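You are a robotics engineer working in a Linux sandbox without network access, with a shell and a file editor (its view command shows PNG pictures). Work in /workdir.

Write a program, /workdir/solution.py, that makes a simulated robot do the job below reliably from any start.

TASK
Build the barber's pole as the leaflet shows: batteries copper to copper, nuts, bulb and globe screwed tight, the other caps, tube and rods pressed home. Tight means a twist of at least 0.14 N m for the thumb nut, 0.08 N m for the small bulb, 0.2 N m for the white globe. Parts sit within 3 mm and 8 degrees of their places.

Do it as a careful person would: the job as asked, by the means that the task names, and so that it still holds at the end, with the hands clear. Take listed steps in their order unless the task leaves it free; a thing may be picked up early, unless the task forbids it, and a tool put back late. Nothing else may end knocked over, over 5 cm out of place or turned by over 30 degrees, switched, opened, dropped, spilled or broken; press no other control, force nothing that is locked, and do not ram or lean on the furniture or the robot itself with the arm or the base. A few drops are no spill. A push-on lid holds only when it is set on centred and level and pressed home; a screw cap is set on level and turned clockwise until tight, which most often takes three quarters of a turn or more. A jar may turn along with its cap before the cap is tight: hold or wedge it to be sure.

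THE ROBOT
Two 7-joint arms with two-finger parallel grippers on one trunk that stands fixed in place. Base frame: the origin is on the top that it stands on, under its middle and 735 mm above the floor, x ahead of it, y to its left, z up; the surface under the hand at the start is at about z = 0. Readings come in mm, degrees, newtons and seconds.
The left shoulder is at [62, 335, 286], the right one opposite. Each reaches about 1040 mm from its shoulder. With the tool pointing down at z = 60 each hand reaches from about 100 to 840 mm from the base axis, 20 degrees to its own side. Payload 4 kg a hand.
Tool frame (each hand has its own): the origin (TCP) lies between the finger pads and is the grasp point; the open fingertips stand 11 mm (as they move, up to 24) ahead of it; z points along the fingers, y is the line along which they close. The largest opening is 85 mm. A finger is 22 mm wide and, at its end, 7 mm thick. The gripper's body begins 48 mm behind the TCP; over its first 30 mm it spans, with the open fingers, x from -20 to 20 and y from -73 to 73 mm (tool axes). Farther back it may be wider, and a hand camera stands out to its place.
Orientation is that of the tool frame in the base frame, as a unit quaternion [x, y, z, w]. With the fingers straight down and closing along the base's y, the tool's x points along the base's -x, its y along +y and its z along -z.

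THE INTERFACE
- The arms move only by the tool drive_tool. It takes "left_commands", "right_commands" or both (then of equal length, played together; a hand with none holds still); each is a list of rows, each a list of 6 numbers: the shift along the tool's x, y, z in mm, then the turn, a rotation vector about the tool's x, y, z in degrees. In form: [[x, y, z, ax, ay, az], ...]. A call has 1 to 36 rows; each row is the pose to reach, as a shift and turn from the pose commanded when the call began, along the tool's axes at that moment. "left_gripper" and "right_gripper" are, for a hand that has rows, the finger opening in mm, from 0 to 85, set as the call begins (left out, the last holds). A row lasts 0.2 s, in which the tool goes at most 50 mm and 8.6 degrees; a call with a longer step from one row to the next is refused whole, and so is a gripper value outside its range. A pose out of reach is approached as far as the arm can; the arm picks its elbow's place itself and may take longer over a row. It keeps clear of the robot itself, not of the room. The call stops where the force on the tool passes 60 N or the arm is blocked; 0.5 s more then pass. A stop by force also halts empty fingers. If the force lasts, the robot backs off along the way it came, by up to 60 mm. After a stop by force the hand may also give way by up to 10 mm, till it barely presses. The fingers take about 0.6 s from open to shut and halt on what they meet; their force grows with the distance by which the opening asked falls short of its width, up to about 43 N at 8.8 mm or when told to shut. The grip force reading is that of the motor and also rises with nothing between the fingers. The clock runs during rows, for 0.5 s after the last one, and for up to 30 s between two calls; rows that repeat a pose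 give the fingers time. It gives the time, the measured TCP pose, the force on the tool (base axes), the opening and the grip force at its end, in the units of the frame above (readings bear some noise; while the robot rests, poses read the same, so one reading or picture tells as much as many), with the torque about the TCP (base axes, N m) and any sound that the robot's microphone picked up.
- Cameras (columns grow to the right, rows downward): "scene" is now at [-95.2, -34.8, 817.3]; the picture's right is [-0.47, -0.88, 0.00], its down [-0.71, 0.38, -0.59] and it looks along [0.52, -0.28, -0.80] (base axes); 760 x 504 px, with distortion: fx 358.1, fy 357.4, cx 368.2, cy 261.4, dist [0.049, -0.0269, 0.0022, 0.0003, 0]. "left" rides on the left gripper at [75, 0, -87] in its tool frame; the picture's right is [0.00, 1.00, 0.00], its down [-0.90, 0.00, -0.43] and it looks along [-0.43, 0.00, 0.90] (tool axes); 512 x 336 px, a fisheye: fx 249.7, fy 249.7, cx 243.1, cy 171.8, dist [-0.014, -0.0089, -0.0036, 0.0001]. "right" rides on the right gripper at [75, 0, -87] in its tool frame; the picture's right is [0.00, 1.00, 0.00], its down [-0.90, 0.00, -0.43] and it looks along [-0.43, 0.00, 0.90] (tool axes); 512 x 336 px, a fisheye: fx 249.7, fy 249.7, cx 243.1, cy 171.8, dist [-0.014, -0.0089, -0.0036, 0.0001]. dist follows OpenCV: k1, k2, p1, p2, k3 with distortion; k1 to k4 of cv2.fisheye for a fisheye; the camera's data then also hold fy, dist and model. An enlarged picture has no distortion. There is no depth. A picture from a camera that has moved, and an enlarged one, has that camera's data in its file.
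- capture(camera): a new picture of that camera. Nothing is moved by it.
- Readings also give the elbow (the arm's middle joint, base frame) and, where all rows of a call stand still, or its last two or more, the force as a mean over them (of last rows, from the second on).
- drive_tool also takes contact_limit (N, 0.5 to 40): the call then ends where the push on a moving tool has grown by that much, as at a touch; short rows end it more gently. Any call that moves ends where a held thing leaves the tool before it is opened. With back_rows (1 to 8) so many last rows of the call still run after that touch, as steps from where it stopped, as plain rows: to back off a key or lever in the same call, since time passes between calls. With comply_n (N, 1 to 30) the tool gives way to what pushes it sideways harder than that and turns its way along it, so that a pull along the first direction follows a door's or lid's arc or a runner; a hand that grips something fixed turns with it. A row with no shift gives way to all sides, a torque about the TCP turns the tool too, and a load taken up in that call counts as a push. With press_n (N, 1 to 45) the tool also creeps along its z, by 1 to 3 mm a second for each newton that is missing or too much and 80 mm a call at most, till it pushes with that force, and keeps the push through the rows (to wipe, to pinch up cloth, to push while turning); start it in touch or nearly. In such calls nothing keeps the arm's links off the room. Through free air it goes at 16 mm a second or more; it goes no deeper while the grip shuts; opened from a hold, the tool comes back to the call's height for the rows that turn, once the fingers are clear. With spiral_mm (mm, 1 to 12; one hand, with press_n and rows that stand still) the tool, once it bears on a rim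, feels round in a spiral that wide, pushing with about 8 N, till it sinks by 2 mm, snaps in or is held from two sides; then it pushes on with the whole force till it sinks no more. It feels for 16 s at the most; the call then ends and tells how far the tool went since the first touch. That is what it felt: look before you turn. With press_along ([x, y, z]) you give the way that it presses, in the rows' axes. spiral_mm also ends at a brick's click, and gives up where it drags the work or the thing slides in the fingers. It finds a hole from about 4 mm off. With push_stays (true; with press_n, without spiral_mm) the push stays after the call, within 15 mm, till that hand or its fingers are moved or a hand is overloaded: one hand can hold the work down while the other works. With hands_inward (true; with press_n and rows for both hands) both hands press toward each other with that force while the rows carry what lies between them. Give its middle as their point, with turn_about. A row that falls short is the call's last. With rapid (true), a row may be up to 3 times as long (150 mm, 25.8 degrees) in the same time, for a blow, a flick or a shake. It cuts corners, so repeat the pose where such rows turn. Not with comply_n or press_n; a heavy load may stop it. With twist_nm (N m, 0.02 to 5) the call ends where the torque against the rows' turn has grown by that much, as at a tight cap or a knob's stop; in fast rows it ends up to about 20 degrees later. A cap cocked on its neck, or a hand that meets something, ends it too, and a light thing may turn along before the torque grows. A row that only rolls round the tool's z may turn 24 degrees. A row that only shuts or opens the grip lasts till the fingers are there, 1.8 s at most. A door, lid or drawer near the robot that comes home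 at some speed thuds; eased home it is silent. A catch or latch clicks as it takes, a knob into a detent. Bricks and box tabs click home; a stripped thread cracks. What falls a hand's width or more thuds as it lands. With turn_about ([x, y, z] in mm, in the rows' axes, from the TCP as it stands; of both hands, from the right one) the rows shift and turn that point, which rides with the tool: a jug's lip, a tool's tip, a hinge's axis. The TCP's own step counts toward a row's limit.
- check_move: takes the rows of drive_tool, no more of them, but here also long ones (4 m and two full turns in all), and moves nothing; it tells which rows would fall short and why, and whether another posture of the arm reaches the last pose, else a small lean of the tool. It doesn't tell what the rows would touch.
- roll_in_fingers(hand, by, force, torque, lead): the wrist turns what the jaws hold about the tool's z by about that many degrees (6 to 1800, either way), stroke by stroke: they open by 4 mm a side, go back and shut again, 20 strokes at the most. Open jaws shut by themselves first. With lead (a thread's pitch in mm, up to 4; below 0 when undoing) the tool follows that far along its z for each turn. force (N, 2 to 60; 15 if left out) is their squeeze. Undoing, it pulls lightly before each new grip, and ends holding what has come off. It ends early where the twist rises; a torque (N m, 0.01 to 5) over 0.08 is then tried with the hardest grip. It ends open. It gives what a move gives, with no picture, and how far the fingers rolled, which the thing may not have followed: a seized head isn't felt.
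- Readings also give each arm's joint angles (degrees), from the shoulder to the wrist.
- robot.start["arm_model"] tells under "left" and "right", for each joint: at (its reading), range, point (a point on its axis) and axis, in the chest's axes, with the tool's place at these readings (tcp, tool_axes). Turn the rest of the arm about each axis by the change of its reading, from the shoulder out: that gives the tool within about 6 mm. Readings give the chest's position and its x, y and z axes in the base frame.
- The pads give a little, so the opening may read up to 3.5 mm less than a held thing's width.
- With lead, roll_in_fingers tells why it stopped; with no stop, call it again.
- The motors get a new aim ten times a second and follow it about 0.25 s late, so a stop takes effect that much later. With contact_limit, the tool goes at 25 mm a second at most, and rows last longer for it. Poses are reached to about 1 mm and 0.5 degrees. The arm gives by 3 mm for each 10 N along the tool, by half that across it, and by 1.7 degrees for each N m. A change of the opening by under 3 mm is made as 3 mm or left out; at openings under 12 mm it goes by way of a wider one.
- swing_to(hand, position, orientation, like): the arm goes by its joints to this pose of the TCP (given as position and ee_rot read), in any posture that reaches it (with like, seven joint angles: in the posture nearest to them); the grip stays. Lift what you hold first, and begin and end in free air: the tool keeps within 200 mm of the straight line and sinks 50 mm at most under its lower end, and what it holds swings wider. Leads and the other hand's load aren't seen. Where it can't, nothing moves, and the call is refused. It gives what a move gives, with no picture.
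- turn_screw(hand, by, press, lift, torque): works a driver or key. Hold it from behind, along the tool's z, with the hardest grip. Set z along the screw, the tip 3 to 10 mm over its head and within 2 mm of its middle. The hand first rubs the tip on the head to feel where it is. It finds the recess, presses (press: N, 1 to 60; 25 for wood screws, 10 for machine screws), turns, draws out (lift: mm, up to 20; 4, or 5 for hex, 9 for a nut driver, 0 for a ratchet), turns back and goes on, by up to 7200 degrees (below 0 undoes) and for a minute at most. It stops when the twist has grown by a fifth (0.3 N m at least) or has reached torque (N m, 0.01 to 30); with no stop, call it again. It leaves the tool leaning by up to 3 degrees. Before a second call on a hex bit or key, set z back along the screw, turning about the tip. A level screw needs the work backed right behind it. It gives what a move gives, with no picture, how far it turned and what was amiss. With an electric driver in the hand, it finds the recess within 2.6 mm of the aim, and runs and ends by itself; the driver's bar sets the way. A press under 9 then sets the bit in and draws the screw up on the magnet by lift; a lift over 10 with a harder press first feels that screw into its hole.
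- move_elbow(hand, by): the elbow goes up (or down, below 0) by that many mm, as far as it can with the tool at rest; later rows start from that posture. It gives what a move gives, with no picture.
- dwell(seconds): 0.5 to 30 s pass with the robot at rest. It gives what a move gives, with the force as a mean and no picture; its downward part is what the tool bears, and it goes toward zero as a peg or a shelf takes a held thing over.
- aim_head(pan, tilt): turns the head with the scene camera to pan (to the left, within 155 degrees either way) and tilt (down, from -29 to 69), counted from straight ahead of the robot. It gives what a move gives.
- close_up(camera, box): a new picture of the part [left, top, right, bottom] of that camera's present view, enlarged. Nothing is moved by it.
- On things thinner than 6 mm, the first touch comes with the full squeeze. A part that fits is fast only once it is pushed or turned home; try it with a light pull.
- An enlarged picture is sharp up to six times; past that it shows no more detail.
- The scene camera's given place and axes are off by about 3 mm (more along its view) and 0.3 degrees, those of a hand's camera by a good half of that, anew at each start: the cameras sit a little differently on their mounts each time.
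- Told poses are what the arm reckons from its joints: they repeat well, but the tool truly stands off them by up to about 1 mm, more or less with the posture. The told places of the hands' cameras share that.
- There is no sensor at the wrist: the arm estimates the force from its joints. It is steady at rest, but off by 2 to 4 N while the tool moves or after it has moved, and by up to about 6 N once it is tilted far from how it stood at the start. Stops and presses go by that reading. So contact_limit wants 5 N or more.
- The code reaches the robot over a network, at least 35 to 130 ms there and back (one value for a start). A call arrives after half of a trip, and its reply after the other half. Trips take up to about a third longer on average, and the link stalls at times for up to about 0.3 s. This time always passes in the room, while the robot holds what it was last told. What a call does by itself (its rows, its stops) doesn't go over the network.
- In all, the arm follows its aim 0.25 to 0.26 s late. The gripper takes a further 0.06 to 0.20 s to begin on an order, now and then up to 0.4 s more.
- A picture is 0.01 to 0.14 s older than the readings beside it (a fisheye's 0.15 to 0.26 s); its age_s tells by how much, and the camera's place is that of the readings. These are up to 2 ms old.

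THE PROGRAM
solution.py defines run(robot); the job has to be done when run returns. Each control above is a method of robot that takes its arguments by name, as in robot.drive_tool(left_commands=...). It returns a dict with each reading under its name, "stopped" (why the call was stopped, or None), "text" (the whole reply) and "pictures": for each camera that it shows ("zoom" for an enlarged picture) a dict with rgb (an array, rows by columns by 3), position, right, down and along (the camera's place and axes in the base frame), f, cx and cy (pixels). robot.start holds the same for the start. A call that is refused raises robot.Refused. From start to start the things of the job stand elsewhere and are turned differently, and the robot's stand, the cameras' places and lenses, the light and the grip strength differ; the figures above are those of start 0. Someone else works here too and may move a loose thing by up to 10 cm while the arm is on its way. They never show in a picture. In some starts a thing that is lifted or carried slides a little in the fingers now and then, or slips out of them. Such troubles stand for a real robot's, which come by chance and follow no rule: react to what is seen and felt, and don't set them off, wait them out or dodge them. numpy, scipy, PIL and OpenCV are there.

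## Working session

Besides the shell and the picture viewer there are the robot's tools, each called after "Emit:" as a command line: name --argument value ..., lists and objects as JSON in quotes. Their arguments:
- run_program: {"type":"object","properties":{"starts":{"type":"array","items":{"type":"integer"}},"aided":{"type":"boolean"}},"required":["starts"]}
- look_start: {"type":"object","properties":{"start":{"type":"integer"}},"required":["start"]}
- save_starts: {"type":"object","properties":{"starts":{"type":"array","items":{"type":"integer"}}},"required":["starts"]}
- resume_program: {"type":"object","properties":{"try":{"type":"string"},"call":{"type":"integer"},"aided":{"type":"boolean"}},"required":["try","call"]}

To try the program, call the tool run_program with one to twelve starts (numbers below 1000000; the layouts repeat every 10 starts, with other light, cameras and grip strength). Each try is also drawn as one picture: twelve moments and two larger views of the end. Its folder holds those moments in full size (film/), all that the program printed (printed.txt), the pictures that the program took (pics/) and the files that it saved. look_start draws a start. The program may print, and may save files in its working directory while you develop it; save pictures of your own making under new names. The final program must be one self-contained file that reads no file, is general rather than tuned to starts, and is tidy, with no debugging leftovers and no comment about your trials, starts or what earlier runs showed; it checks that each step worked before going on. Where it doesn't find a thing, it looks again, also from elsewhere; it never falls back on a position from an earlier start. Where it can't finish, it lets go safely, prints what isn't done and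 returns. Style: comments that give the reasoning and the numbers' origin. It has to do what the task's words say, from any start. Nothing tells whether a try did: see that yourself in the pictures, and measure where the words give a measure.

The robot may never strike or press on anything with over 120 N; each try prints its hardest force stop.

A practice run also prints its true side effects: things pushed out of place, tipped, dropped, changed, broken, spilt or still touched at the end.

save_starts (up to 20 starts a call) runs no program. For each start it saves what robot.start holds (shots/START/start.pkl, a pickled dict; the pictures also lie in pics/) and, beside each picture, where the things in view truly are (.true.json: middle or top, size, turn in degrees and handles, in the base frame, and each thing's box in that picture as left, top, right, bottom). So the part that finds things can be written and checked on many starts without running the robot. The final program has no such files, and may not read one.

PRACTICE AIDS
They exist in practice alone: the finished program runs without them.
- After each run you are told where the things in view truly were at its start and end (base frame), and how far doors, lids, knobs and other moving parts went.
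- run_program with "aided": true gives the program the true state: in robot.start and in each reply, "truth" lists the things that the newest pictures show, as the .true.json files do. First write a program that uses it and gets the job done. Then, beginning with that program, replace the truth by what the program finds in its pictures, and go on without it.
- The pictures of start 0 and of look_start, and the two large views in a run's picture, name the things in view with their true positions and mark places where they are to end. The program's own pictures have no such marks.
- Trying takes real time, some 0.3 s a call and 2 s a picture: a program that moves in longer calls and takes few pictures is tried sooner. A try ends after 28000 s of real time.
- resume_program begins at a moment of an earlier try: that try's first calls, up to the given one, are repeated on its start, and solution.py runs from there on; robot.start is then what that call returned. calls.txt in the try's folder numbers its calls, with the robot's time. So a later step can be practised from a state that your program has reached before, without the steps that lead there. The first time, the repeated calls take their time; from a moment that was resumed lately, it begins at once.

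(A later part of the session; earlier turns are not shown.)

```bash
cd /workdir && ls && ls src dev x runs && wc -l src/*.py dev/xlib.py && cat dev/mk.sh && cat src/a_base.py src/b_arm.py
```

```text
__pycache__
dev
pics
runs
shots
solution.py
src
start0
x
dev:
M0.pkl
S.py
circ.py
leaf.py
lib0.py
meas.py
mk.sh
mont.py
rz.py
t1.py
t10.py
t11.py
t12.py
t2.py
t3.py
t4.py
t5.py
t6.py
t7.py
t8.py
t9.py
xlib.py

runs:
002_start0
003_start0
004_start0
005_start0
006_start7
007_start10
007_start11
007_start12
007_start13
007_start14
007_start15
007_start16
007_start17
007_start18
007_start19
008_start0
009_start0
010_start0
011_start0
012_start0
013_start0
014_start0
015_start0
016_start0
017_start0

src:
a_base.py
b_arm.py
c_shapes.py
d_parts.py
e_vision.py
f_eyes.py
g_room.py
h_build.py

x:
e1.py
e2.py
e3.py
e4.py
e5.py
e6.py
   61 src/a_base.py
  153 src/b_arm.py
  117 src/c_shapes.py
  102 src/d_parts.py
  266 src/e_vision.py
   22 src/f_eyes.py
   37 src/g_room.py
  161 src/h_build.py
   88 dev/xlib.py
 1007 total
#!/bin/bash
# mk.sh experiment.py  -> solution.py
cd /workdir; cat src/[a-y]_*.py dev/xlib.py $1 > solution.py; python -m py_compile solution.py && wc -l solution.py
"""Builds the barber's pole from its kit with the right arm.

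Lengths are mm, angles degrees, forces N.  A pose is a 4 x 4 matrix in the base frame.
Every part has its own frame: the origin under its middle, z up as it stands on the table.
"""
import itertools
import math

import cv2
import numpy as np
from scipy.optimize import least_squares
from scipy.spatial.transform import Rotation


class Trouble(Exception):
    """A step did not work out."""


# ----------------------------------------------------------------------------- poses

def shift(x=0.0, y=0.0, z=0.0):
    T = np.eye(4)
    T[:3, 3] = x, y, z
    return T


def turn(x=0.0, y=0.0, z=0.0):
    """A pose that only turns, by this rotation vector."""
    T = np.eye(4)
    T[:3, :3] = Rotation.from_rotvec([x, y, z], degrees=True).as_matrix()
    return T


def upright(x, y, z=0.0, yaw=0.0):
    return shift(x, y, z) @ turn(z=yaw)


def carry(T, points):
    return np.asarray(points, float) @ T[:3, :3].T + T[:3, 3]


def rotvec(T):
    return Rotation.from_matrix(T[:3, :3]).as_rotvec(degrees=True)


def yaw_of(T):
    return math.degrees(math.atan2(T[1, 0], T[0, 0]))


def wrap(angle, period=360.0):
    return (angle + period / 2) % period - period / 2


def apart(A, B):
    """Distance between two poses, seen from above."""
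    return float(np.linalg.norm(A[:2, 3] - B[:2, 3]))


inv = np.linalg.inv
DOWN = turn(y=180)      # fingers straight down, the hand camera looking along the base's x


# ----------------------------------------------------------------------------- the arm

SHOULDER = np.array([62.0, -335.0, 286.0])
WRIST_BACK = 310.0      # TCP to the wrist's bend, from arm_model
ARM_SPAN = 735.0        # upper arm and forearm, from arm_model
CAMERA_PITCH = 25.5     # the hand camera looks inward by asin(0.43)
CAMERA = shift(75, 0, -87) @ turn(y=-CAMERA_PITCH) @ turn(z=90)     # its axes: right, down, along


def bearing(T):
    """Direction from the shoulder to the wrist of a tool pose."""
    wrist = carry(T, [0, 0, -WRIST_BACK]) - SHOULDER
    return math.degrees(math.atan2(wrist[1], wrist[0]))


def tilt_and_yaw(T):
    """Splits a tool pose into a level rotation vector that leans it, and its yaw."""
    axis = np.cross([0, 0, -1.0], T[:3, 2])
    sine = np.linalg.norm(axis)
    tilt = axis / max(sine, 1e-9) * math.degrees(math.atan2(sine, -T[2, 2]))
    return tilt, yaw_of(turn(*-tilt) @ T @ DOWN)


def wrist_roll(T):
    """About what the last joint reads at this pose: with the elbow up it is the yaw counted
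    from the arm's bearing, less 170 degrees."""
    return wrap(tilt_and_yaw(T)[1] - bearing(T) - 170)


def reachable(T):
    """Whether the arm takes this pose with its elbow up and its joints off their ends."""
    to_wrist = carry(T, [0, 0, -WRIST_BACK]) - SHOULDER
    span = np.linalg.norm(to_wrist)
    if not 245 < span < ARM_SPAN - 14 or abs(wrist_roll(T)) > 145:
        return False
    # The forearm (314 mm) dips under the line to the wrist by the angle of the arm's triangle.
    dip = math.acos((span ** 2 + 314 ** 2 - 421 ** 2) / (2 * span * 314))
    slope = math.asin(to_wrist[2] / span) - dip
    out = to_wrist[:2] / np.linalg.norm(to_wrist[:2])
    forearm = np.r_[out * math.cos(slope), math.sin(slope)]
    return math.degrees(math.acos(forearm @ T[:3, 2])) < 110     # the wrist bends 117 at most


def tip_reach(opening):
    """How far the fingertips stand ahead of the TCP: they swing on links of 57 mm."""
    return math.sqrt(57.15 ** 2 - (opening / 2 - 4.9) ** 2) - 32.0


def line(start, goal, step):
    """Poses from start to goal, gentle at both ends.  The yaw goes the way round that the
    last joint allows."""
    tilt0, yaw0 = tilt_and_yaw(start)
    tilt1, yaw1 = tilt_and_yaw(goal)
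    about = wrist_roll(goal) - wrist_roll(start) + bearing(goal) - bearing(start)
    swing = about + wrap(yaw1 - yaw0 - about)
    way = goal[:3, 3] - start[:3, 3]
    rows = max(np.linalg.norm(way) / step, math.hypot(swing, np.linalg.norm(tilt1 - tilt0)) / 8)
    speeds = np.ones(1 if rows < 0.3 else math.ceil(rows + 1))
    speeds[[0, -1]] = 0.5
    return [shift(*(start[:3, 3] + s * way)) @ turn(*(tilt0 + s * (tilt1 - tilt0)))
            @ turn(z=yaw0 + s * swing) @ DOWN for s in np.cumsum(speeds) / speeds.sum()]


def rows_from(start, poses):
    return [np.r_[T[:3, 3], rotvec(T)].tolist() for T in inv(start) @ np.array(poses)]


def camera_at(point, yaw, lean=0.0):
    """The tool pose that puts the hand camera at this point."""
    tool = turn(z=yaw) @ DOWN @ turn(y=lean)
    return shift(*(point - (tool @ CAMERA)[:3, 3])) @ tool


class Arm:
    """The right arm, moved by poses in the base frame."""

    def __init__(self, robot):
        self.robot = robot
        self.now = robot.start
        self.aim = self.pose        # the pose last commanded, from which rows count

    def call(self, name, **arguments):
        self.now = getattr(self.robot, name)(**arguments)
        self.aim = self.pose
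        return self.now["stopped"]

    def pose_of(self, hand):
        T = shift(*self.now[hand + "_position"])
        T[:3, :3] = Rotation.from_quat(self.now[hand + "_ee_rot"]).as_matrix()
        return T

    @property
    def pose(self):
        return self.pose_of("right")

    @property
    def opening(self):
        return self.now["right_grip_width"]

    @property
    def force(self):
        return np.array(self.now["right_contact_force"])

    def play(self, poses, grip=None, **options):
        """One call through these poses.  Returns why it was stopped, or None."""
        if grip is not None:
            options["right_gripper"] = float(np.clip(grip, 0, 85))
        stopped = self.call("drive_tool", right_commands=rows_from(self.aim, poses), **options)
        if not stopped and "press_n" not in options and "comply_n" not in options:
            # The arm ends 0.3 mm off its aim at random, and the aim that rows add up to drifts
            # as much: the middle of the two is the best guess.
            off = inv(poses[-1]) @ self.pose
            if np.linalg.norm(off[:3, 3]) < 3:
                self.aim = poses[-1] @ shift(*off[:3, 3] / 2) @ turn(*rotvec(off) / 2)
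        return stopped

    def go(self, *goals, step=45.0, grip=None, **options):
        """Straight lines through the goals.  Returns why it was stopped, or None."""
        poses, at = [], self.aim
        for goal in goals:
            poses += line(at, goal, step)
            at = goal
        while poses:
            back = inv(self.aim)
            count = len(list(itertools.takewhile(
                lambda T: np.linalg.norm(rotvec(back @ T)) < 165, poses[:36])))
            stopped = self.play(poses[:count], grip=grip, **options)
            if stopped:
                return stopped
            poses, grip = poses[count:], None
            if poses:       # the arm has stopped a little off the line: rejoin it
                poses = line(self.aim, poses[0], step) + poses[1:]
        return None

    def swing(self, goal):
        """Goes by the joints to this pose, into the elbow-up posture that all planning assumes."""
        like = [bearing(goal), 15, 0, 72, 0, 70, wrist_roll(goal)]
        return self.call("swing_to", hand="right", position=goal[:3, 3].tolist(), like=like,
                         orientation=Rotation.from_matrix(goal[:3, :3]).as_quat().tolist())

    def park_left(self):
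        """The left arm is not needed.  It goes out to its own side, straight across and with
        its last joint turned away from its end."""
        start = self.pose_of("left")
        way = np.array([330, 720, 380]) - start[:3, 3]
        steps = np.linspace(0, 1, 25)[1:]
        self.call("drive_tool", left_commands=rows_from(start, [shift(*(s * way)) @ start @ turn(z=-70 * s) for s in steps]))

    def fingers(self, opening):
        self.play([self.aim], grip=opening)
        return self.opening
```

```bash
cd /workdir && cat src/c_shapes.py src/d_parts.py
```

```text
# ----------------------------------------------------------------------------- shapes

class Lathe:
    """A turned body.  The profile is a closed line of (radius, height) that runs out along
    the underside, up the outside and back in."""

    def __init__(self, profile, at=None):
        self.profile = np.array(profile, float)
        self.at = np.eye(4) if at is None else at
        self.low = self.profile[:, 1].min()
        self.middle = carry(self.at, [0, 0, self.profile[:, 1].mean()])
        cells = np.round((self.profile - [0, self.low]) * 8).astype(np.int32) + 1
        self.section = cv2.fillPoly(np.zeros(cells.max(0)[::-1] + 2, np.uint8), [cells], 1)

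    def inside(self, points):
        local = carry(inv(self.at), points)
        rows, columns = self.section.shape
        row = np.clip((local[..., 2] - self.low) * 8 + 1.5, 0, rows - 1).astype(int)
        column = np.minimum(np.hypot(local[..., 0], local[..., 1]) * 8 + 1.5, columns - 1).astype(int)
        return self.section[row, column] > 0

    def surface(self, spacing):
        """Points all over it."""
        rings = np.vstack([np.linspace(a, b, math.ceil(np.linalg.norm(b - a) / spacing), endpoint=False)
                           for a, b in zip(self.profile, np.roll(self.profile, -1, 0))])
        return carry(self.at, [(r * math.cos(a), r * math.sin(a), z) for r, z in rings
                               for a in np.linspace(0, 2 * np.pi, math.ceil(6.3 * r / spacing) + 3, endpoint=False)])

    def edges(self, eye, spacing):
        """Points and directions of its corners and of its outline as seen from the eye."""
        eye = carry(inv(self.at), eye)
        sides = np.roll(self.profile, -1, 0) - self.profile
        normals = sides[:, ::-1] * [1, -1] / np.linalg.norm(sides, axis=1)[:, None]
        found = []
        for (r, z), side, normal, before in zip(self.profile, sides, normals, np.roll(normals, 1, 0)):
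            if r > 0:
                angle = np.linspace(0, 2 * np.pi, int(np.clip(6.3 * r / spacing, 12, 90)), endpoint=False)
                c, s = np.cos(angle), np.sin(angle)
                sight = np.c_[eye[0] * c + eye[1] * s - r, np.full(len(c), eye[2] - z)]
                front, front_before = sight @ normal > 0, sight @ before > 0
                sharp = normal @ before < 0.87      # a bend under 30 degrees shows no line
                shown = (front != front_before) | (sharp & front)
                found.append(np.c_[r * c, r * s, z + 0 * c, -s, c, 0 * c][shown])
            lean = normal[0] * math.hypot(eye[0], eye[1])
            grazing = (normal[0] * r - normal[1] * (eye[2] - z)) / lean if lean > 1e-6 else 2
            if abs(grazing) < 1:
                count = int(np.clip(np.linalg.norm(side) / spacing, 1, 30))
                along = [r, z] + np.outer((np.arange(count) + 0.5) / count, side)
                for sign in (-1, 1):
                    angle = math.atan2(eye[1], eye[0]) + sign * math.acos(grazing)
                    lift = np.array([[math.cos(angle), math.sin(angle), 0], [0, 0, 1]])
                    found.append(np.c_[along @ lift, np.tile(side @ lift, (count, 1))])
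        found = np.vstack(found)
        return carry(self.at, found[:, :3]), found[:, 3:] @ self.at[:3, :3].T


class Block:
    """A box, given by two opposite corners."""

    def __init__(self, low, high, at=None):
        self.corners = np.array([low, high], float)
        self.at = np.eye(4) if at is None else at
        self.middle = carry(self.at, self.corners.mean(axis=0))

    def inside(self, points):
        local = carry(inv(self.at), points)
        return np.all((local > self.corners[0]) & (local < self.corners[1]), axis=-1)

    def surface(self, spacing):
        ticks = [np.linspace(low, high, math.ceil((high - low) / spacing) + 1) for low, high in self.corners.T]
        return carry(self.at, list(itertools.product(*ticks)))

    def edges(self, eye, spacing):
        eye = carry(inv(self.at), eye)
        front = [eye < self.corners[0], eye > self.corners[1]]
        found = [np.zeros((0, 6))]
        for axis, i, j in itertools.product(range(3), (0, 1), (0, 1)):
            a, b = (axis + 1) % 3, (axis + 2) % 3
            low, high = self.corners[:, axis]
            if front[i][a] or front[j][b]:
                count = int(np.clip((high - low) / spacing, 1, 30))
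                edge = np.zeros((count, 6))
                edge[:, axis] = low + (high - low) * (np.arange(count) + 1) / (count + 1)
                edge[:, a], edge[:, b], edge[:, 3 + axis] = self.corners[i, a], self.corners[j, b], 1
                found.append(edge)
        found = np.vstack(found)
        return carry(self.at, found[:, :3]), found[:, 3:] @ self.at[:3, :3].T


def post(radius, low, high, x=0.0, y=0.0, bore=0.0):
    return Lathe([(bore, low), (radius, low), (radius, high), (bore, high)], shift(x, y))


def hidden(points, eye, bodies):
    """Which points lie behind one of the bodies.  The first 1.5 mm of a ray are left out, as
    it sets out from a surface; its steps grow, since only near things are thin."""
    toward = eye - points
    toward /= np.linalg.norm(toward, axis=1)[:, None]
    rays = points[:, None] + toward[:, None] * np.geomspace(1.5, 120, 40)[:, None]
    behind = np.zeros(len(points), bool)
    for body in bodies:
        behind |= body.inside(rays).any(axis=1)
    return behind


def seen_edges(bodies, eye, spacing, screens=()):
    """The edges of the bodies that neither they nor the screens hide from the eye."""
    points, directions = map(np.vstack, zip(*(body.edges(eye, spacing) for body in bodies)))
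    directions /= np.linalg.norm(directions, axis=1)[:, None]
    # Set out from just beside the edge, on either side: an outline is hidden on one side only.
    beside = np.cross(directions, eye - points)
    beside *= 0.3 / (np.linalg.norm(beside, axis=1)[:, None] + 1e-9)
    everything = list(bodies) + list(screens)
    shown = ~(hidden(points + beside, eye, everything) & hidden(points - beside, eye, everything))
    return points[shown], directions[shown]


# ----------------------------------------------------------------------------- the kit
# Shapes were measured in enlarged pictures of the parts, to about 0.3 mm.

def band(inner, outer, z):
    """Points that cover a ring."""
    return np.array([(r * math.cos(a), r * math.sin(a), z) for r in np.linspace(inner, outer, 3)
                     for a in np.linspace(0, 2 * np.pi, 20, endpoint=False)])


def strip(x0, x1, y0, y1, z):
    return np.array([(x, y, z) for x in np.linspace(x0, x1, 8) for y in np.linspace(y0, y1, 4)])


class Part:
    """bodies: its shape, the main body first.  level: the height of its plainest outline from
    above.  patches: its colours.  period: the turn after which it looks the same (0: any).
    rest: how high it stands over the table as laid out."""

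    def __init__(self, name, bodies, level, patches, period=0, rest=0.0, is_round=True):
        self.name, self.bodies, self.patches = name, bodies, patches
        self.level, self.period, self.rest, self.round = level + rest, period, rest, is_round
        points, directions = seen_edges(bodies[:1] if is_round else bodies, np.array([0, 0, 2000.0]), 1.5)
        near = (abs(points[:, 2] - level) < 14) & (abs(directions[:, 2]) < 0.5)
        self.outline = points[near], directions[near]
        self.radius = np.hypot(*points[:, :2].T).max()
        self.cloud = np.vstack([body.surface(9) for body in bodies])
        self.height = self.cloud[:, 2].max()


STUD_X, BAY_Y, SOCKET_XY, PIN_Y, SLOT_Y = 64.0, 42.0, 32.5, 64.0, -64.0
FLOOR_Z, DECK_Z = 12.0, 33.0        # the tops of the foot's plate and of the cover
CORNERS = [(x * SOCKET_XY, y * SOCKET_XY) for x, y in ((1, 1), (-1, 1), (-1, -1), (1, -1))]

FOOT = Part("iron foot", [Lathe([(0, 0), (88, 0), (88, 10), (86, FLOOR_Z), (0, FLOOR_Z)])]
            + [Lathe([(0, 12), (7, 12), (7, 42), (3, 42), (3, 57.5), (2, 59), (0, 59)], shift(x)) for x in (-STUD_X, STUD_X)]
            + [Block((x - 1.3, y - 7, 12), (x + 1.3, y + 7, 29.5)) for x in (-27, 27) for y in (-BAY_Y, BAY_Y)],
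            12, [("dark", band(20, 80, 12))], period=180)
COVER = Part("red cover", [Lathe([(5.6, 30), (85, 0), (85, 28), (84, 31), (81, DECK_Z), (26, DECK_Z), (26, 46),
                                  (23, 46), (23, DECK_Z), (5.6, DECK_Z)])]
             + [post(8.3, DECK_Z, 42, x, y, bore=5.2) for x, y in CORNERS]
             + [post(3.8, DECK_Z - 0.1, DECK_Z + 0.1, x) for x in (-STUD_X, STUD_X)] + [post(2.1, DECK_Z, 42, 0, PIN_Y)]
             + [Block((-21.5, SLOT_Y + y - 1.3, DECK_Z), (21.5, SLOT_Y + y + 1.3, 42)) for y in (-4.3, 4.3)],
             DECK_Z, [("red", band(56, 78, DECK_Z))], period=360)
BATTERY = Part("battery", [Lathe([(0, -25), (12, -25), (12.9, -24), (12.9, 8.5), (13, 8.5), (13, 22.5), (12, 23.5), (3, 23.5), (3, 25), (0, 25)], shift(z=13) @ turn(y=90))], 13,
               [("blue", strip(-20, 4, -9, 9, 20)), ("copper", strip(12, 21, -9, 9, 20))], period=360, rest=6, is_round=False)
MOTOR = Part("motor", [Lathe([(0, 12), (16.5, 12), (16.5, 21.5), (16, 22), (5, 22), (5, 24), (3, 24), (3, 46.5), (2, 48), (0, 48)]),
                       Block((-19.8, -16.8, 0.6), (19.8, 16.8, 11.4))],
             22, [("grey", band(7, 14, 22))], period=180)
NUT = Part("thumb nut", [post(10.5, 0, 14, bore=3.4)], 14, [("brass", band(5, 9, 14)), ("black", band(0, 1.2, 14))])
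KNOB = Part("switch cap", [Lathe([(0, 0), (10, 0), (10, 15), (9.4, 16), (0, 16)])], 15, [("dark", band(0, 7, 16)), ("wood", band(17, 19, 0))])
DISC = Part("drive disc", [Lathe([(0, 0), (21.5, 0), (21.5, 2), (18.6, 2), (18.6, 8), (16.6, 10), (8, 10), (8, 29), (7.3, 30), (0, 30)])], 2,
            [("dark", band(3, 16, 12))])
DRUM = Part("striped drum", [post(21.2, 0, 140, bore=19)], 140, [("white", band(19.7, 20.3, 140))])
TUBE = Part("clear tube", [post(29.4, 0, 160, bore=26.7)], 160, [("glass", band(27.8, 28.7, 160))])
ROD = Part("guard rod", [Lathe([(0, 0), (5, 0), (5, 160), (3.5, 160), (3.5, 169), (1.5, 172), (0, 172)])], 160,
           [("grey", band(3.5, 4.5, 160))], rest=6)
PLATE = Part("blue top plate", [Lathe([(0, 0), (26.5, 0), (26.5, 7), (56, 7), (56, 10.5), (55, 12), (25.5, 12), (25.5, 23.5), (18.3, 23.5), (18.3, 32.3),
                                       (13.5, 32.3), (13.5, 12), (0, 12)])]
             + [post(4.3, 11.9, 12.1, x, y) for x, y in CORNERS], 12, [("blue", band(32, 52, 12))], period=90)
HOLDER = Part("lamp holder", [Lathe([(0, 0), (13, 0), (13, 32), (12.4, 32.8), (7.1, 32.8), (7.1, 21.5), (0, 21.5)])], 32, [("white", band(8.5, 11.5, 33))])
BULB = Part("bulb", [Lathe([(0, 0), (6.5, 0), (6.5, 12), (11.6, 21), (11.5, 36), (4, 44), (0, 44)])], 33,
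            [("yellow", band(1, 9, 40))], rest=3)
GLOBE = Part("white globe", [Lathe([(0, 0), (22.7, 0)] + [(30.1 * math.cos(a), 31 + 30.1 * math.sin(a)) for a in np.radians(np.arange(-41, 86, 14))]
                                   + [(3, 61.1), (3, 67.5), (2.1, 69), (0, 69)])], 31, [("white", band(10, 22, 52))])
FINIAL = Part("brass finial", [Lathe([(0, 0), (7, 0), (7, 7.5), (5, 10.5), (8.9, 15), (8.9, 19.5), (1, 27.8), (0, 27.8)])], 19,
              [("brass", band(1, 7, 22))])
SIGN = Part("sign", [Block((-30, -2.5, 10), (30, 2.5, 40))], 40, [("white", strip(-26, 26, -0.8, 0.8, 40))], period=180, rest=5.5, is_round=False)

KIT = {FOOT: 1, BATTERY: 2, MOTOR: 1, COVER: 1, NUT: 2, KNOB: 1, DISC: 1, DRUM: 1, TUBE: 1, ROD: 4,
       PLATE: 1, HOLDER: 1, BULB: 1, GLOBE: 1, FINIAL: 1, SIGN: 1}



class Hold:
    """How a part is taken.  tips: the height on the part down to which the fingertips go.
    width: the part's width there.  yaws: the tool's yaws on the part (None: any).  squeeze:
    by how much the fingers are told to shut past the width (None: all the way)."""

    def __init__(self, tips, width, yaws=None, squeeze=None, spare=14.0):
        self.tips, self.width, self.yaws = tips, width, yaws
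        self.shut = 0.0 if squeeze is None else width - squeeze
        self.open = width + spare


HOLDS = {
    BATTERY: Hold(5, 25.8, (0, 180), spare=10),         # the other battery lies 26 mm off
    MOTOR: Hold(13, 33, (90, 270)),                     # the fingers stay clear of the batteries
    COVER: Hold(DECK_Z + 1.3, 52, (0, 90, 180, 270)),   # by its ring, between the sockets
    NUT: Hold(2, 20.5),
    KNOB: Hold(2.5, 19.5),
    DISC: Hold(14, 16),                                 # the fingertips stay over the cover's ring
    DRUM: Hold(108, 42, squeeze=4),                     # card
    TUBE: Hold(128, 58.8),
    ROD: Hold(135, 10),
    PLATE: Hold(13.3, 51, (0, 90, 180, 270)),           # by its lower boss, between the rods' tips
    HOLDER: Hold(22.5, 26),                             # the rest of it goes into the plate
    BULB: Hold(19, 23),
    GLOBE: Hold(19, 60, spare=16),
    FINIAL: Hold(7, 17.8),
    SIGN: Hold(20, 60, (90, 270), spare=12),
}
```

```bash
cd /workdir && cat src/e_vision.py src/f_eyes.py src/g_room.py
```

```text
# ----------------------------------------------------------------------------- seeing

# Colours as ranges of: brightness, red over green, blue over green.  All are logarithms,
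# counted from the table's wood in the same picture, which takes out exposure and tint.
COLOURS = {
    "wood": ((-0.45, 0.35), (-0.08, 0.10), (-0.14, 0.10)),
    "dark": ((-9.0, -0.25), (-0.50, -0.05), (0.15, 0.75)),
    "black": ((-9.0, -0.8), (-9.0, 9.0), (-9.0, 9.0)),
    "white": ((0.12, 9.0), (-0.45, -0.10), (0.13, 0.70)),
    "grey": ((-0.9, 9.0), (-0.55, -0.07), (0.13, 0.80)),
    "glass": ((-0.5, 0.4), (-0.30, 0.03), (0.02, 0.50)),
    "red": ((-9.0, 0.30), (0.18, 9.0), (0.15, 9.0)),
    "blue": ((-9.0, 0.35), (-9.0, -0.28), (0.55, 9.0)),
    "copper": ((-1.2, 0.55), (0.13, 1.0), (-1.2, 0.10)),
    "brass": ((-0.9, 9.0), (-0.30, 0.22), (-9.0, -0.13)),
    "yellow": ((0.15, 9.0), (-0.35, -0.09), (-0.45, 0.13)),
}


def sample(image, uv):
    uv = np.asarray(uv, np.float32)
    flat = uv.reshape(-1, uv.shape[-2], 2)
    values = cv2.remap(image, flat[..., 0], flat[..., 1], cv2.INTER_LINEAR, borderMode=cv2.BORDER_REPLICATE)
    return values.reshape(uv.shape[:-1] + image.shape[2:])


class View:
    """An enlarged picture, and where it was taken from."""

    def __init__(self, picture, mount, opening=85.0):
        self.told = shift(*picture["position"])
        axes = np.c_[picture["right"], picture["down"], picture["along"]]
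        self.told[:3, :3] = Rotation.from_matrix(axes).as_matrix()
        self.camera = self.told @ mount
        self.focal, self.centre = picture["f"], np.array([picture["cx"], picture["cy"]])
        self.size = np.array(picture["rgb"].shape[1::-1])
        self.opening = opening
        self.rgb = picture["rgb"]
        rgb = cv2.GaussianBlur(picture["rgb"].astype(np.float32), (0, 0), 0.8)
        logs = np.log(rgb + 4)
        tones = np.dstack([logs[..., 1], logs[..., 0] - logs[..., 1], logs[..., 2] - logs[..., 1]])
        wood = tones[(abs(tones[..., 1] - 0.26) < 0.13) & (abs(tones[..., 2] + 0.44) < 0.16) & (logs[..., 1] > 4.2)]
        # With no table in the picture, take the wood as it usually comes out.
        self.tones = tones - (np.median(wood, axis=0) if len(wood) > 8000 else np.float32([4.95, 0.25, -0.41]))
        self.shades = np.log(rgb + 40)      # even grain in light and dark places
        around = cv2.GaussianBlur(rgb, (0, 0), 6) + 40      # a logarithm would push edges to their dark side
        self.slopes = [cv2.Sobel(rgb, -1, *order, ksize=3) / 8 / around for order in ((1, 0), (0, 1))]

    @property
    def eye(self):
        return self.camera[:3, 3]

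    def project(self, points, camera=None):
        local = carry(inv(self.camera if camera is None else camera), points)
        return self.centre + self.focal * local[..., :2] / np.maximum(local[..., 2:], 1)

    def holds(self, uv):
        return np.all((uv > 3) & (uv < self.size - 4), axis=-1)

    def pixel(self, point):
        """The size of a pixel at this point."""
        return carry(inv(self.camera), point)[2] / self.focal

    def fingers(self, frame):
        """The two fingers as blocks in the given frame: 22 mm wide, and thick toward their roots."""
        tool = inv(frame) @ self.told @ inv(CAMERA)
        return [Block((-12, self.opening / 2 + 0.6, -60), (12, self.opening / 2 + 16, tip_reach(self.opening) + 1),
                      tool @ turn(z=side)) for side in (0, 180)]

    def is_colour(self, name, uv):
        low, high = np.array(COLOURS[name], np.float32).T
        tones = sample(self.tones, uv)
        return np.clip(np.minimum(tones - low, high - tones).min(axis=-1) / 0.08 + 0.5, 0, 1)

    def scan(self, points, directions, reach):
        """Looks across each expected edge, in half pixels up to reach to either side.  Gives the
        points' pixels, the directions across, the steps, and how steep and how clear an edge is there."""
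        uv = self.project(points)
        along = self.project(points + 0.1 * directions) - uv
        along /= np.linalg.norm(along, axis=1)[:, None] + 1e-9
        across = along[:, ::-1] * [1, -1]
        steps = np.arange(-math.ceil(reach) - 0.5, math.ceil(reach) + 0.6, 0.5)
        line = uv[:, None] + across[:, None] * steps[:, None]
        gx, gy = (sample(slope, line) for slope in self.slopes)
        steep, askew = (np.linalg.norm(gx * d[:, None, :1] + gy * d[:, None, 1:], axis=2)
                        for d in np.float32([across, along]))
        edge = np.maximum(steep - 1.5 * askew, 0) * self.holds(line)
        edge[:, [0, -1]] = 0
        edge[:, 1:-1] *= (steep[:, 1:-1] >= steep[:, :-2]) & (steep[:, 1:-1] > steep[:, 2:])
        return uv, across, steps, steep, edge ** 2 / (edge ** 2 + FAINT ** 2)

    def trace(self, points, directions, reach):
        """The nearest clear edge to each expected one: its pixel, the direction across it, and
        how clear it is (0 to 1)."""
        uv, across, steps, steep, clear = self.scan(points, directions, reach)
        best = np.argmax((clear * steep ** 0.25 * np.exp(-(steps / reach) ** 2))[:, 1:-1], axis=1) + 1
        row = np.arange(len(uv))
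        a, b, c = (steep[row, best + k] for k in (-1, 0, 1))
        offset = steps[best] + 0.25 * np.clip((a - c) / np.minimum(a - 2 * b + c, -1e-9), -1, 1)
        return uv + across * offset[:, None], across, clear[row, best]


FAINT = 0.012       # change of shade per pixel at which an edge counts half: twice the grain


def moving(x=0.0, y=0.0, z=0.0, ax=0.0, ay=0.0, az=0.0):
    return shift(x, y, z) @ turn(ax, ay, az)


def misses(view, points, traced, camera=None):
    """How many pixels the points lie off their traced edges, weighted by how clear those are."""
    uv, across, clear = traced
    return np.sum((view.project(points, camera) - uv) * across, axis=1) * clear


def consensus(evidence, gains):
    """The motion, each of its shares from -1 to 1, that brings most points onto edges.  evidence
    has a row of cells for each point; gains tell by how many cells a full share moves the point.
    The range is halved again and again, and the most promising boxes are kept."""
    rows, middle = np.arange(len(evidence)), evidence.shape[1] // 2
    corners = np.array(list(itertools.product((-1, 1), repeat=gains.shape[1])), np.float32)
    boxes, half, slack = np.zeros_like(corners[:1]), 1.0, 1
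    while slack:
        half /= 2
        boxes = (boxes[:, None] + half * corners).reshape(-1, gains.shape[1])
        slack = int(half * np.median(abs(gains).sum(axis=1)))
        cells = np.clip(boxes @ np.float32(gains.T) + middle + 0.5, 0, 2 * middle).astype(int)
        promise = cv2.dilate(evidence, np.ones((1, 2 * slack + 1), np.uint8))[rows, cells].sum(axis=1)
        boxes = boxes[np.argsort(-promise)[:2400 // len(corners)]]
    return boxes[0]


def fit(view, bodies, pose, frame=None, screens=(), **free):
    """Moves the bodies from pose till their edges lie on the picture's.  free tells how far they
    may go along and about each axis of the frame (their own, if none is given), as in x=2, az=5.
    Returns the pose and the share of the edges that the picture bears out."""
    frame = pose if frame is None else frame
    inward, limits = inv(frame) @ pose, np.array(list(free.values()), float)

    def moved(shares):
        return frame @ moving(**dict(zip(free, shares * limits))) @ inward

    def edges(at):
        points, directions = seen_edges(bodies, carry(inv(at), view.eye), max(4 * pixel, 0.8),
                                        list(screens) + view.fingers(at))
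        return points, directions @ at[:3, :3].T

    pixel = view.pixel(carry(pose, bodies[0].middle))
    blur = max(0.8, 0.25 / pixel)       # in pixels: the shapes are right to about 0.25 mm
    points, directions = edges(pose)
    uv = view.project(carry(pose, points))
    if view.holds(uv).sum() < 12:
        return pose, 0.0
    flows = np.array([(view.project(carry(moved(step), points)) - view.project(carry(moved(-step), points))) / 2
                      for step in np.eye(len(free))])
    _, across, _, _, clear = view.scan(carry(pose, points), directions, np.linalg.norm(flows, axis=2).sum(axis=0).max() + 3)
    evidence = np.minimum(cv2.GaussianBlur(np.float32(clear), (0, 1), 2 * blur) * 5 * blur, 1)
    shares = consensus(evidence, 2 * (flows * across).sum(axis=2).T)

    points, directions = edges(moved(shares))
    if len(points) < 12:
        return pose, 0.0
    for span in (2.5 * blur, 2 * blur):
        traced = view.trace(carry(moved(shares), points), directions, span)
        shares = least_squares(lambda s: np.r_[misses(view, carry(moved(s), points), traced), 0.3 * (s - shares) * limits],
                               np.float64(shares), loss="soft_l1", f_scale=0.6 * blur, max_nfev=5).x
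    uv = view.project(carry(moved(shares), points))
    found, _, clear = view.trace(carry(moved(shares), points), directions, 2.5 * blur)
    borne = np.sum(clear * np.exp(-0.5 * (np.linalg.norm(found - uv, axis=1) / (1.3 * blur)) ** 2))
    return moved(shares), float(borne / max(view.holds(uv).sum(), 0.7 * len(points)))


def colour_match(view, part, pose):
    """How well the worst of the part's coloured patches shows at this pose (0 to 1)."""
    return min((float(view.is_colour(name, view.project(carry(pose, points))).mean())
                for name, points in part.patches), default=1.0)


def rough_places(view, part, centre, radius, count):
    """Likely poses of a standing part near centre, best first.  The picture is laid flat at the
    height of the part's outline, and the outline and its colours are slid over it."""
    cell = max(view.pixel([*centre, part.level]), radius / 200, 0.5)
    rim = math.ceil((part.radius + 10) / cell)
    ticks = np.arange(-math.ceil(radius / cell) - rim, math.ceil(radius / cell) + rim + 1) * cell
    x, y = np.meshgrid(centre[0] + ticks, centre[1] + ticks)
    uv = view.project(np.dstack([x, y, np.full_like(x, part.level)]))
    inside = view.holds(uv)
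    flat = sample(cv2.GaussianBlur(view.shades, (0, 0), 0.4 * cell / view.pixel([*centre, part.level])), uv)
    gx, gy = (cv2.Sobel(flat, -1, *order, ksize=3) / 8 for order in ((1, 0), (0, 1)))
    # Twice the edges' angle, so that light-to-dark and dark-to-light count alike.
    weight = cv2.erode(np.float32(inside), None) / ((gx * gx + gy * gy).sum(axis=2) + (1.5 * FAINT) ** 2)
    layers = {name: view.is_colour(name, uv) * inside for name, _ in part.patches}
    layers.update(cos=(gx * gx - gy * gy).sum(axis=2) * weight, sin=2 * (gx * gy).sum(axis=2) * weight)
    layers = {name: cv2.GaussianBlur(np.float32(layer), (0, 0), 0.7) for name, layer in layers.items()}

    def gather(name, points, weights):
        kernel = np.zeros((2 * rim + 1, 2 * rim + 1), np.float32)
        cells = np.round(points[:, :2] / cell).astype(int) + rim
        np.add.at(kernel, (cells[:, 1], cells[:, 0]), weights / len(points))
        return cv2.matchTemplate(layers[name], kernel, cv2.TM_CCORR)

    points, directions = part.outline
    yaws = [0] if part.round else np.arange(0, part.period, 6)
    scores = []
    for yaw in yaws:
        angle = 2 * (np.arctan2(directions[:, 1], directions[:, 0]) + math.radians(yaw + 90))
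        turned = carry(turn(z=yaw), points)
        score = gather("cos", turned, np.cos(angle)) + gather("sin", turned, np.sin(angle))
        for name, patch in part.patches:
            score = score * (0.2 + 0.8 * gather(name, carry(turn(z=yaw), patch), 1))
        scores.append(score)
    best, places = np.max(scores, axis=0), []
    for _ in range(count):
        row, column = np.unravel_index(np.argmax(best), best.shape)
        if best[row, column] < 0.08:
            break
        yaw = yaws[np.argmax([score[row, column] for score in scores])]
        places.append(upright(x[0, column + rim], y[row + rim, 0], part.rest, yaw))
        cv2.circle(best, (int(column), int(row)), int(max(0.6 * part.radius, 8) / cell), 0, -1)
    return places


def best_yaw(view, part, pose):
    """Turns a round part till what stands on it lies on edges in the picture."""
    pixel = view.pixel(pose[:3, 3])
    points, directions = seen_edges(part.bodies[1:], np.array([0, 0, view.eye[2] - pose[2, 3]]), 3)
    tries = [pose @ turn(z=yaw) for yaw in np.arange(0, part.period, 1.5)]
    return max(tries, key=lambda T: view.trace(carry(T, points), directions @ T[:3, :3].T, 1 / pixel)[2].sum())


def search(view, part, centre, radius, count=4):
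    """Where the part may stand within radius of centre: (score from 0 to 1, pose), best first."""
    found = []
    for pose in rough_places(view, part, centre, radius, count):
        if part.round:
            pose, score = fit(view, part.bodies[:1], pose, x=2.5, y=2.5)
        if part.round and part.period:
            pose = best_yaw(view, part, pose)
        if part.period:
            pose, score = fit(view, part.bodies, pose, x=2 if part.round else 4, y=2 if part.round else 4, az=3 if part.round else 7)
        found.append((score * (0.25 + 0.75 * colour_match(view, part, pose)), pose))
    return sorted(found, key=lambda entry: -entry[0])



def fit_mount(views, bodies, pose):
    """Where the camera truly sits on the hand, and where the bodies stand, from views all round."""
    mount = np.eye(4)
    for reach in np.geomspace(5, 0.8, 6):
        traces = []
        for view in views:
            view.camera = view.told @ mount
            pixel = view.pixel(pose[:3, 3])
            points, directions = seen_edges(bodies, carry(inv(pose), view.eye), 3 * pixel, view.fingers(pose))
            span = max(reach / pixel, 2)
            traces.append((view, points, view.trace(carry(pose, points), directions @ pose[:3, :3].T, span), span))

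        def residuals(values):
            placed, fixed = pose @ upright(*values[6:8], 0, values[8]), mount @ moving(*values[:6])
            return np.concatenate([misses(view, carry(placed, points), traced, view.told @ fixed) / (0.25 * span)
                                   for view, points, traced, span in traces] + [0.3 * values])

        values = least_squares(residuals, np.zeros(9), loss="soft_l1", max_nfev=8).x
        mount, pose = mount @ moving(*values[:6]), pose @ upright(*values[6:8], 0, values[8])
    return mount, pose

class Eyes:
    """The right hand's camera."""

    def __init__(self, arm):
        self.arm = arm
        self.lens = arm.robot.start["pictures"]["right"]
        self.mount = np.eye(4)      # where the camera truly is, from where it is told to be

    def picture(self, point, half):
        """An enlargement that shows half mm to either side of the point."""
        x, y, z = carry(inv(self.arm.pose @ CAMERA), point)
        # The fisheye's pixels go by the angle from its axis; its distortion is too small to matter here.
        aside = math.hypot(x, y) + 1e-9
        u, v = np.array([self.lens["cx"], self.lens["cy"]]) + self.lens["f"] * math.atan2(aside, z) / aside * np.array([x, y])
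        w = max(self.lens["f"] * math.atan2(half, math.hypot(aside, z)), 30)
        rows, columns = self.lens["rgb"].shape[:2]
        u, v = np.clip(u, w / 2, columns - w / 2), np.clip(v, w / 2, rows - w / 2)
        box = [max(u - w, 0), max(v - w, 0), min(u + w, columns - 1), min(v + w, rows - 1)]
        reply = self.arm.robot.close_up(camera="right", box=[int(round(edge)) for edge in box])
        return View(reply["pictures"]["zoom"], self.mount, self.arm.opening)



# ----------------------------------------------------------------------------- keeping clear

class Thing:
    """One part of the kit and where it is.  In the hand, held is its pose in the tool's frame."""

    def __init__(self, part, pose):
        self.part, self.pose, self.built, self.held = part, pose, False, None

    def __str__(self):
        return "the " + self.part.name


def hand_boxes(opening, free=0.0):
    """The hand in the tool's frame, as pairs of corners, measured in pictures of it.  What lies
    between the fingers counts as hand, but for the width that is left free."""
    half, tip = opening / 2, tip_reach(opening)
    fingers = [((-11, free / 2, -50), (11, half + 13, tip)), ((-17, free / 2, -50), (17, half + 36, tip - 35))]
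    return fingers + [((x0, -y1, z0), (x1, -y0, z1)) for (x0, y0, z0), (x1, y1, z1) in fingers] + [
        ((-20, -half / 2 - 54, -110), (20, half / 2 + 54, -30)),                # the fingers' links
        ((-54, -44, -330), (44, 44, -70)),                                      # body and wrist
        ((40, -20, -125), (102, 20, -72)), ((40, -48, -190), (88, 48, -115))]   # camera


def clearance(poses, boxes, points):
    """The least gap between the points and the boxes of a tool that takes these poses, up to 40 mm."""
    least = 40.0
    for pose in poses:
        x, y, z = np.float32(carry(inv(pose), points).T)
        for (x0, y0, z0), (x1, y1, z1) in boxes:
            near = (z < z1 + least) & (z > z0 - least)
            if near.any():
                beyond = [np.maximum(np.maximum(low - v[near], v[near] - high), 0)
                          for v, low, high in ((x, x0, x1), (y, y0, y1), (z, z0, z1))]
                least = min(least, math.sqrt(sum(b * b for b in beyond).min()))
    return least
```

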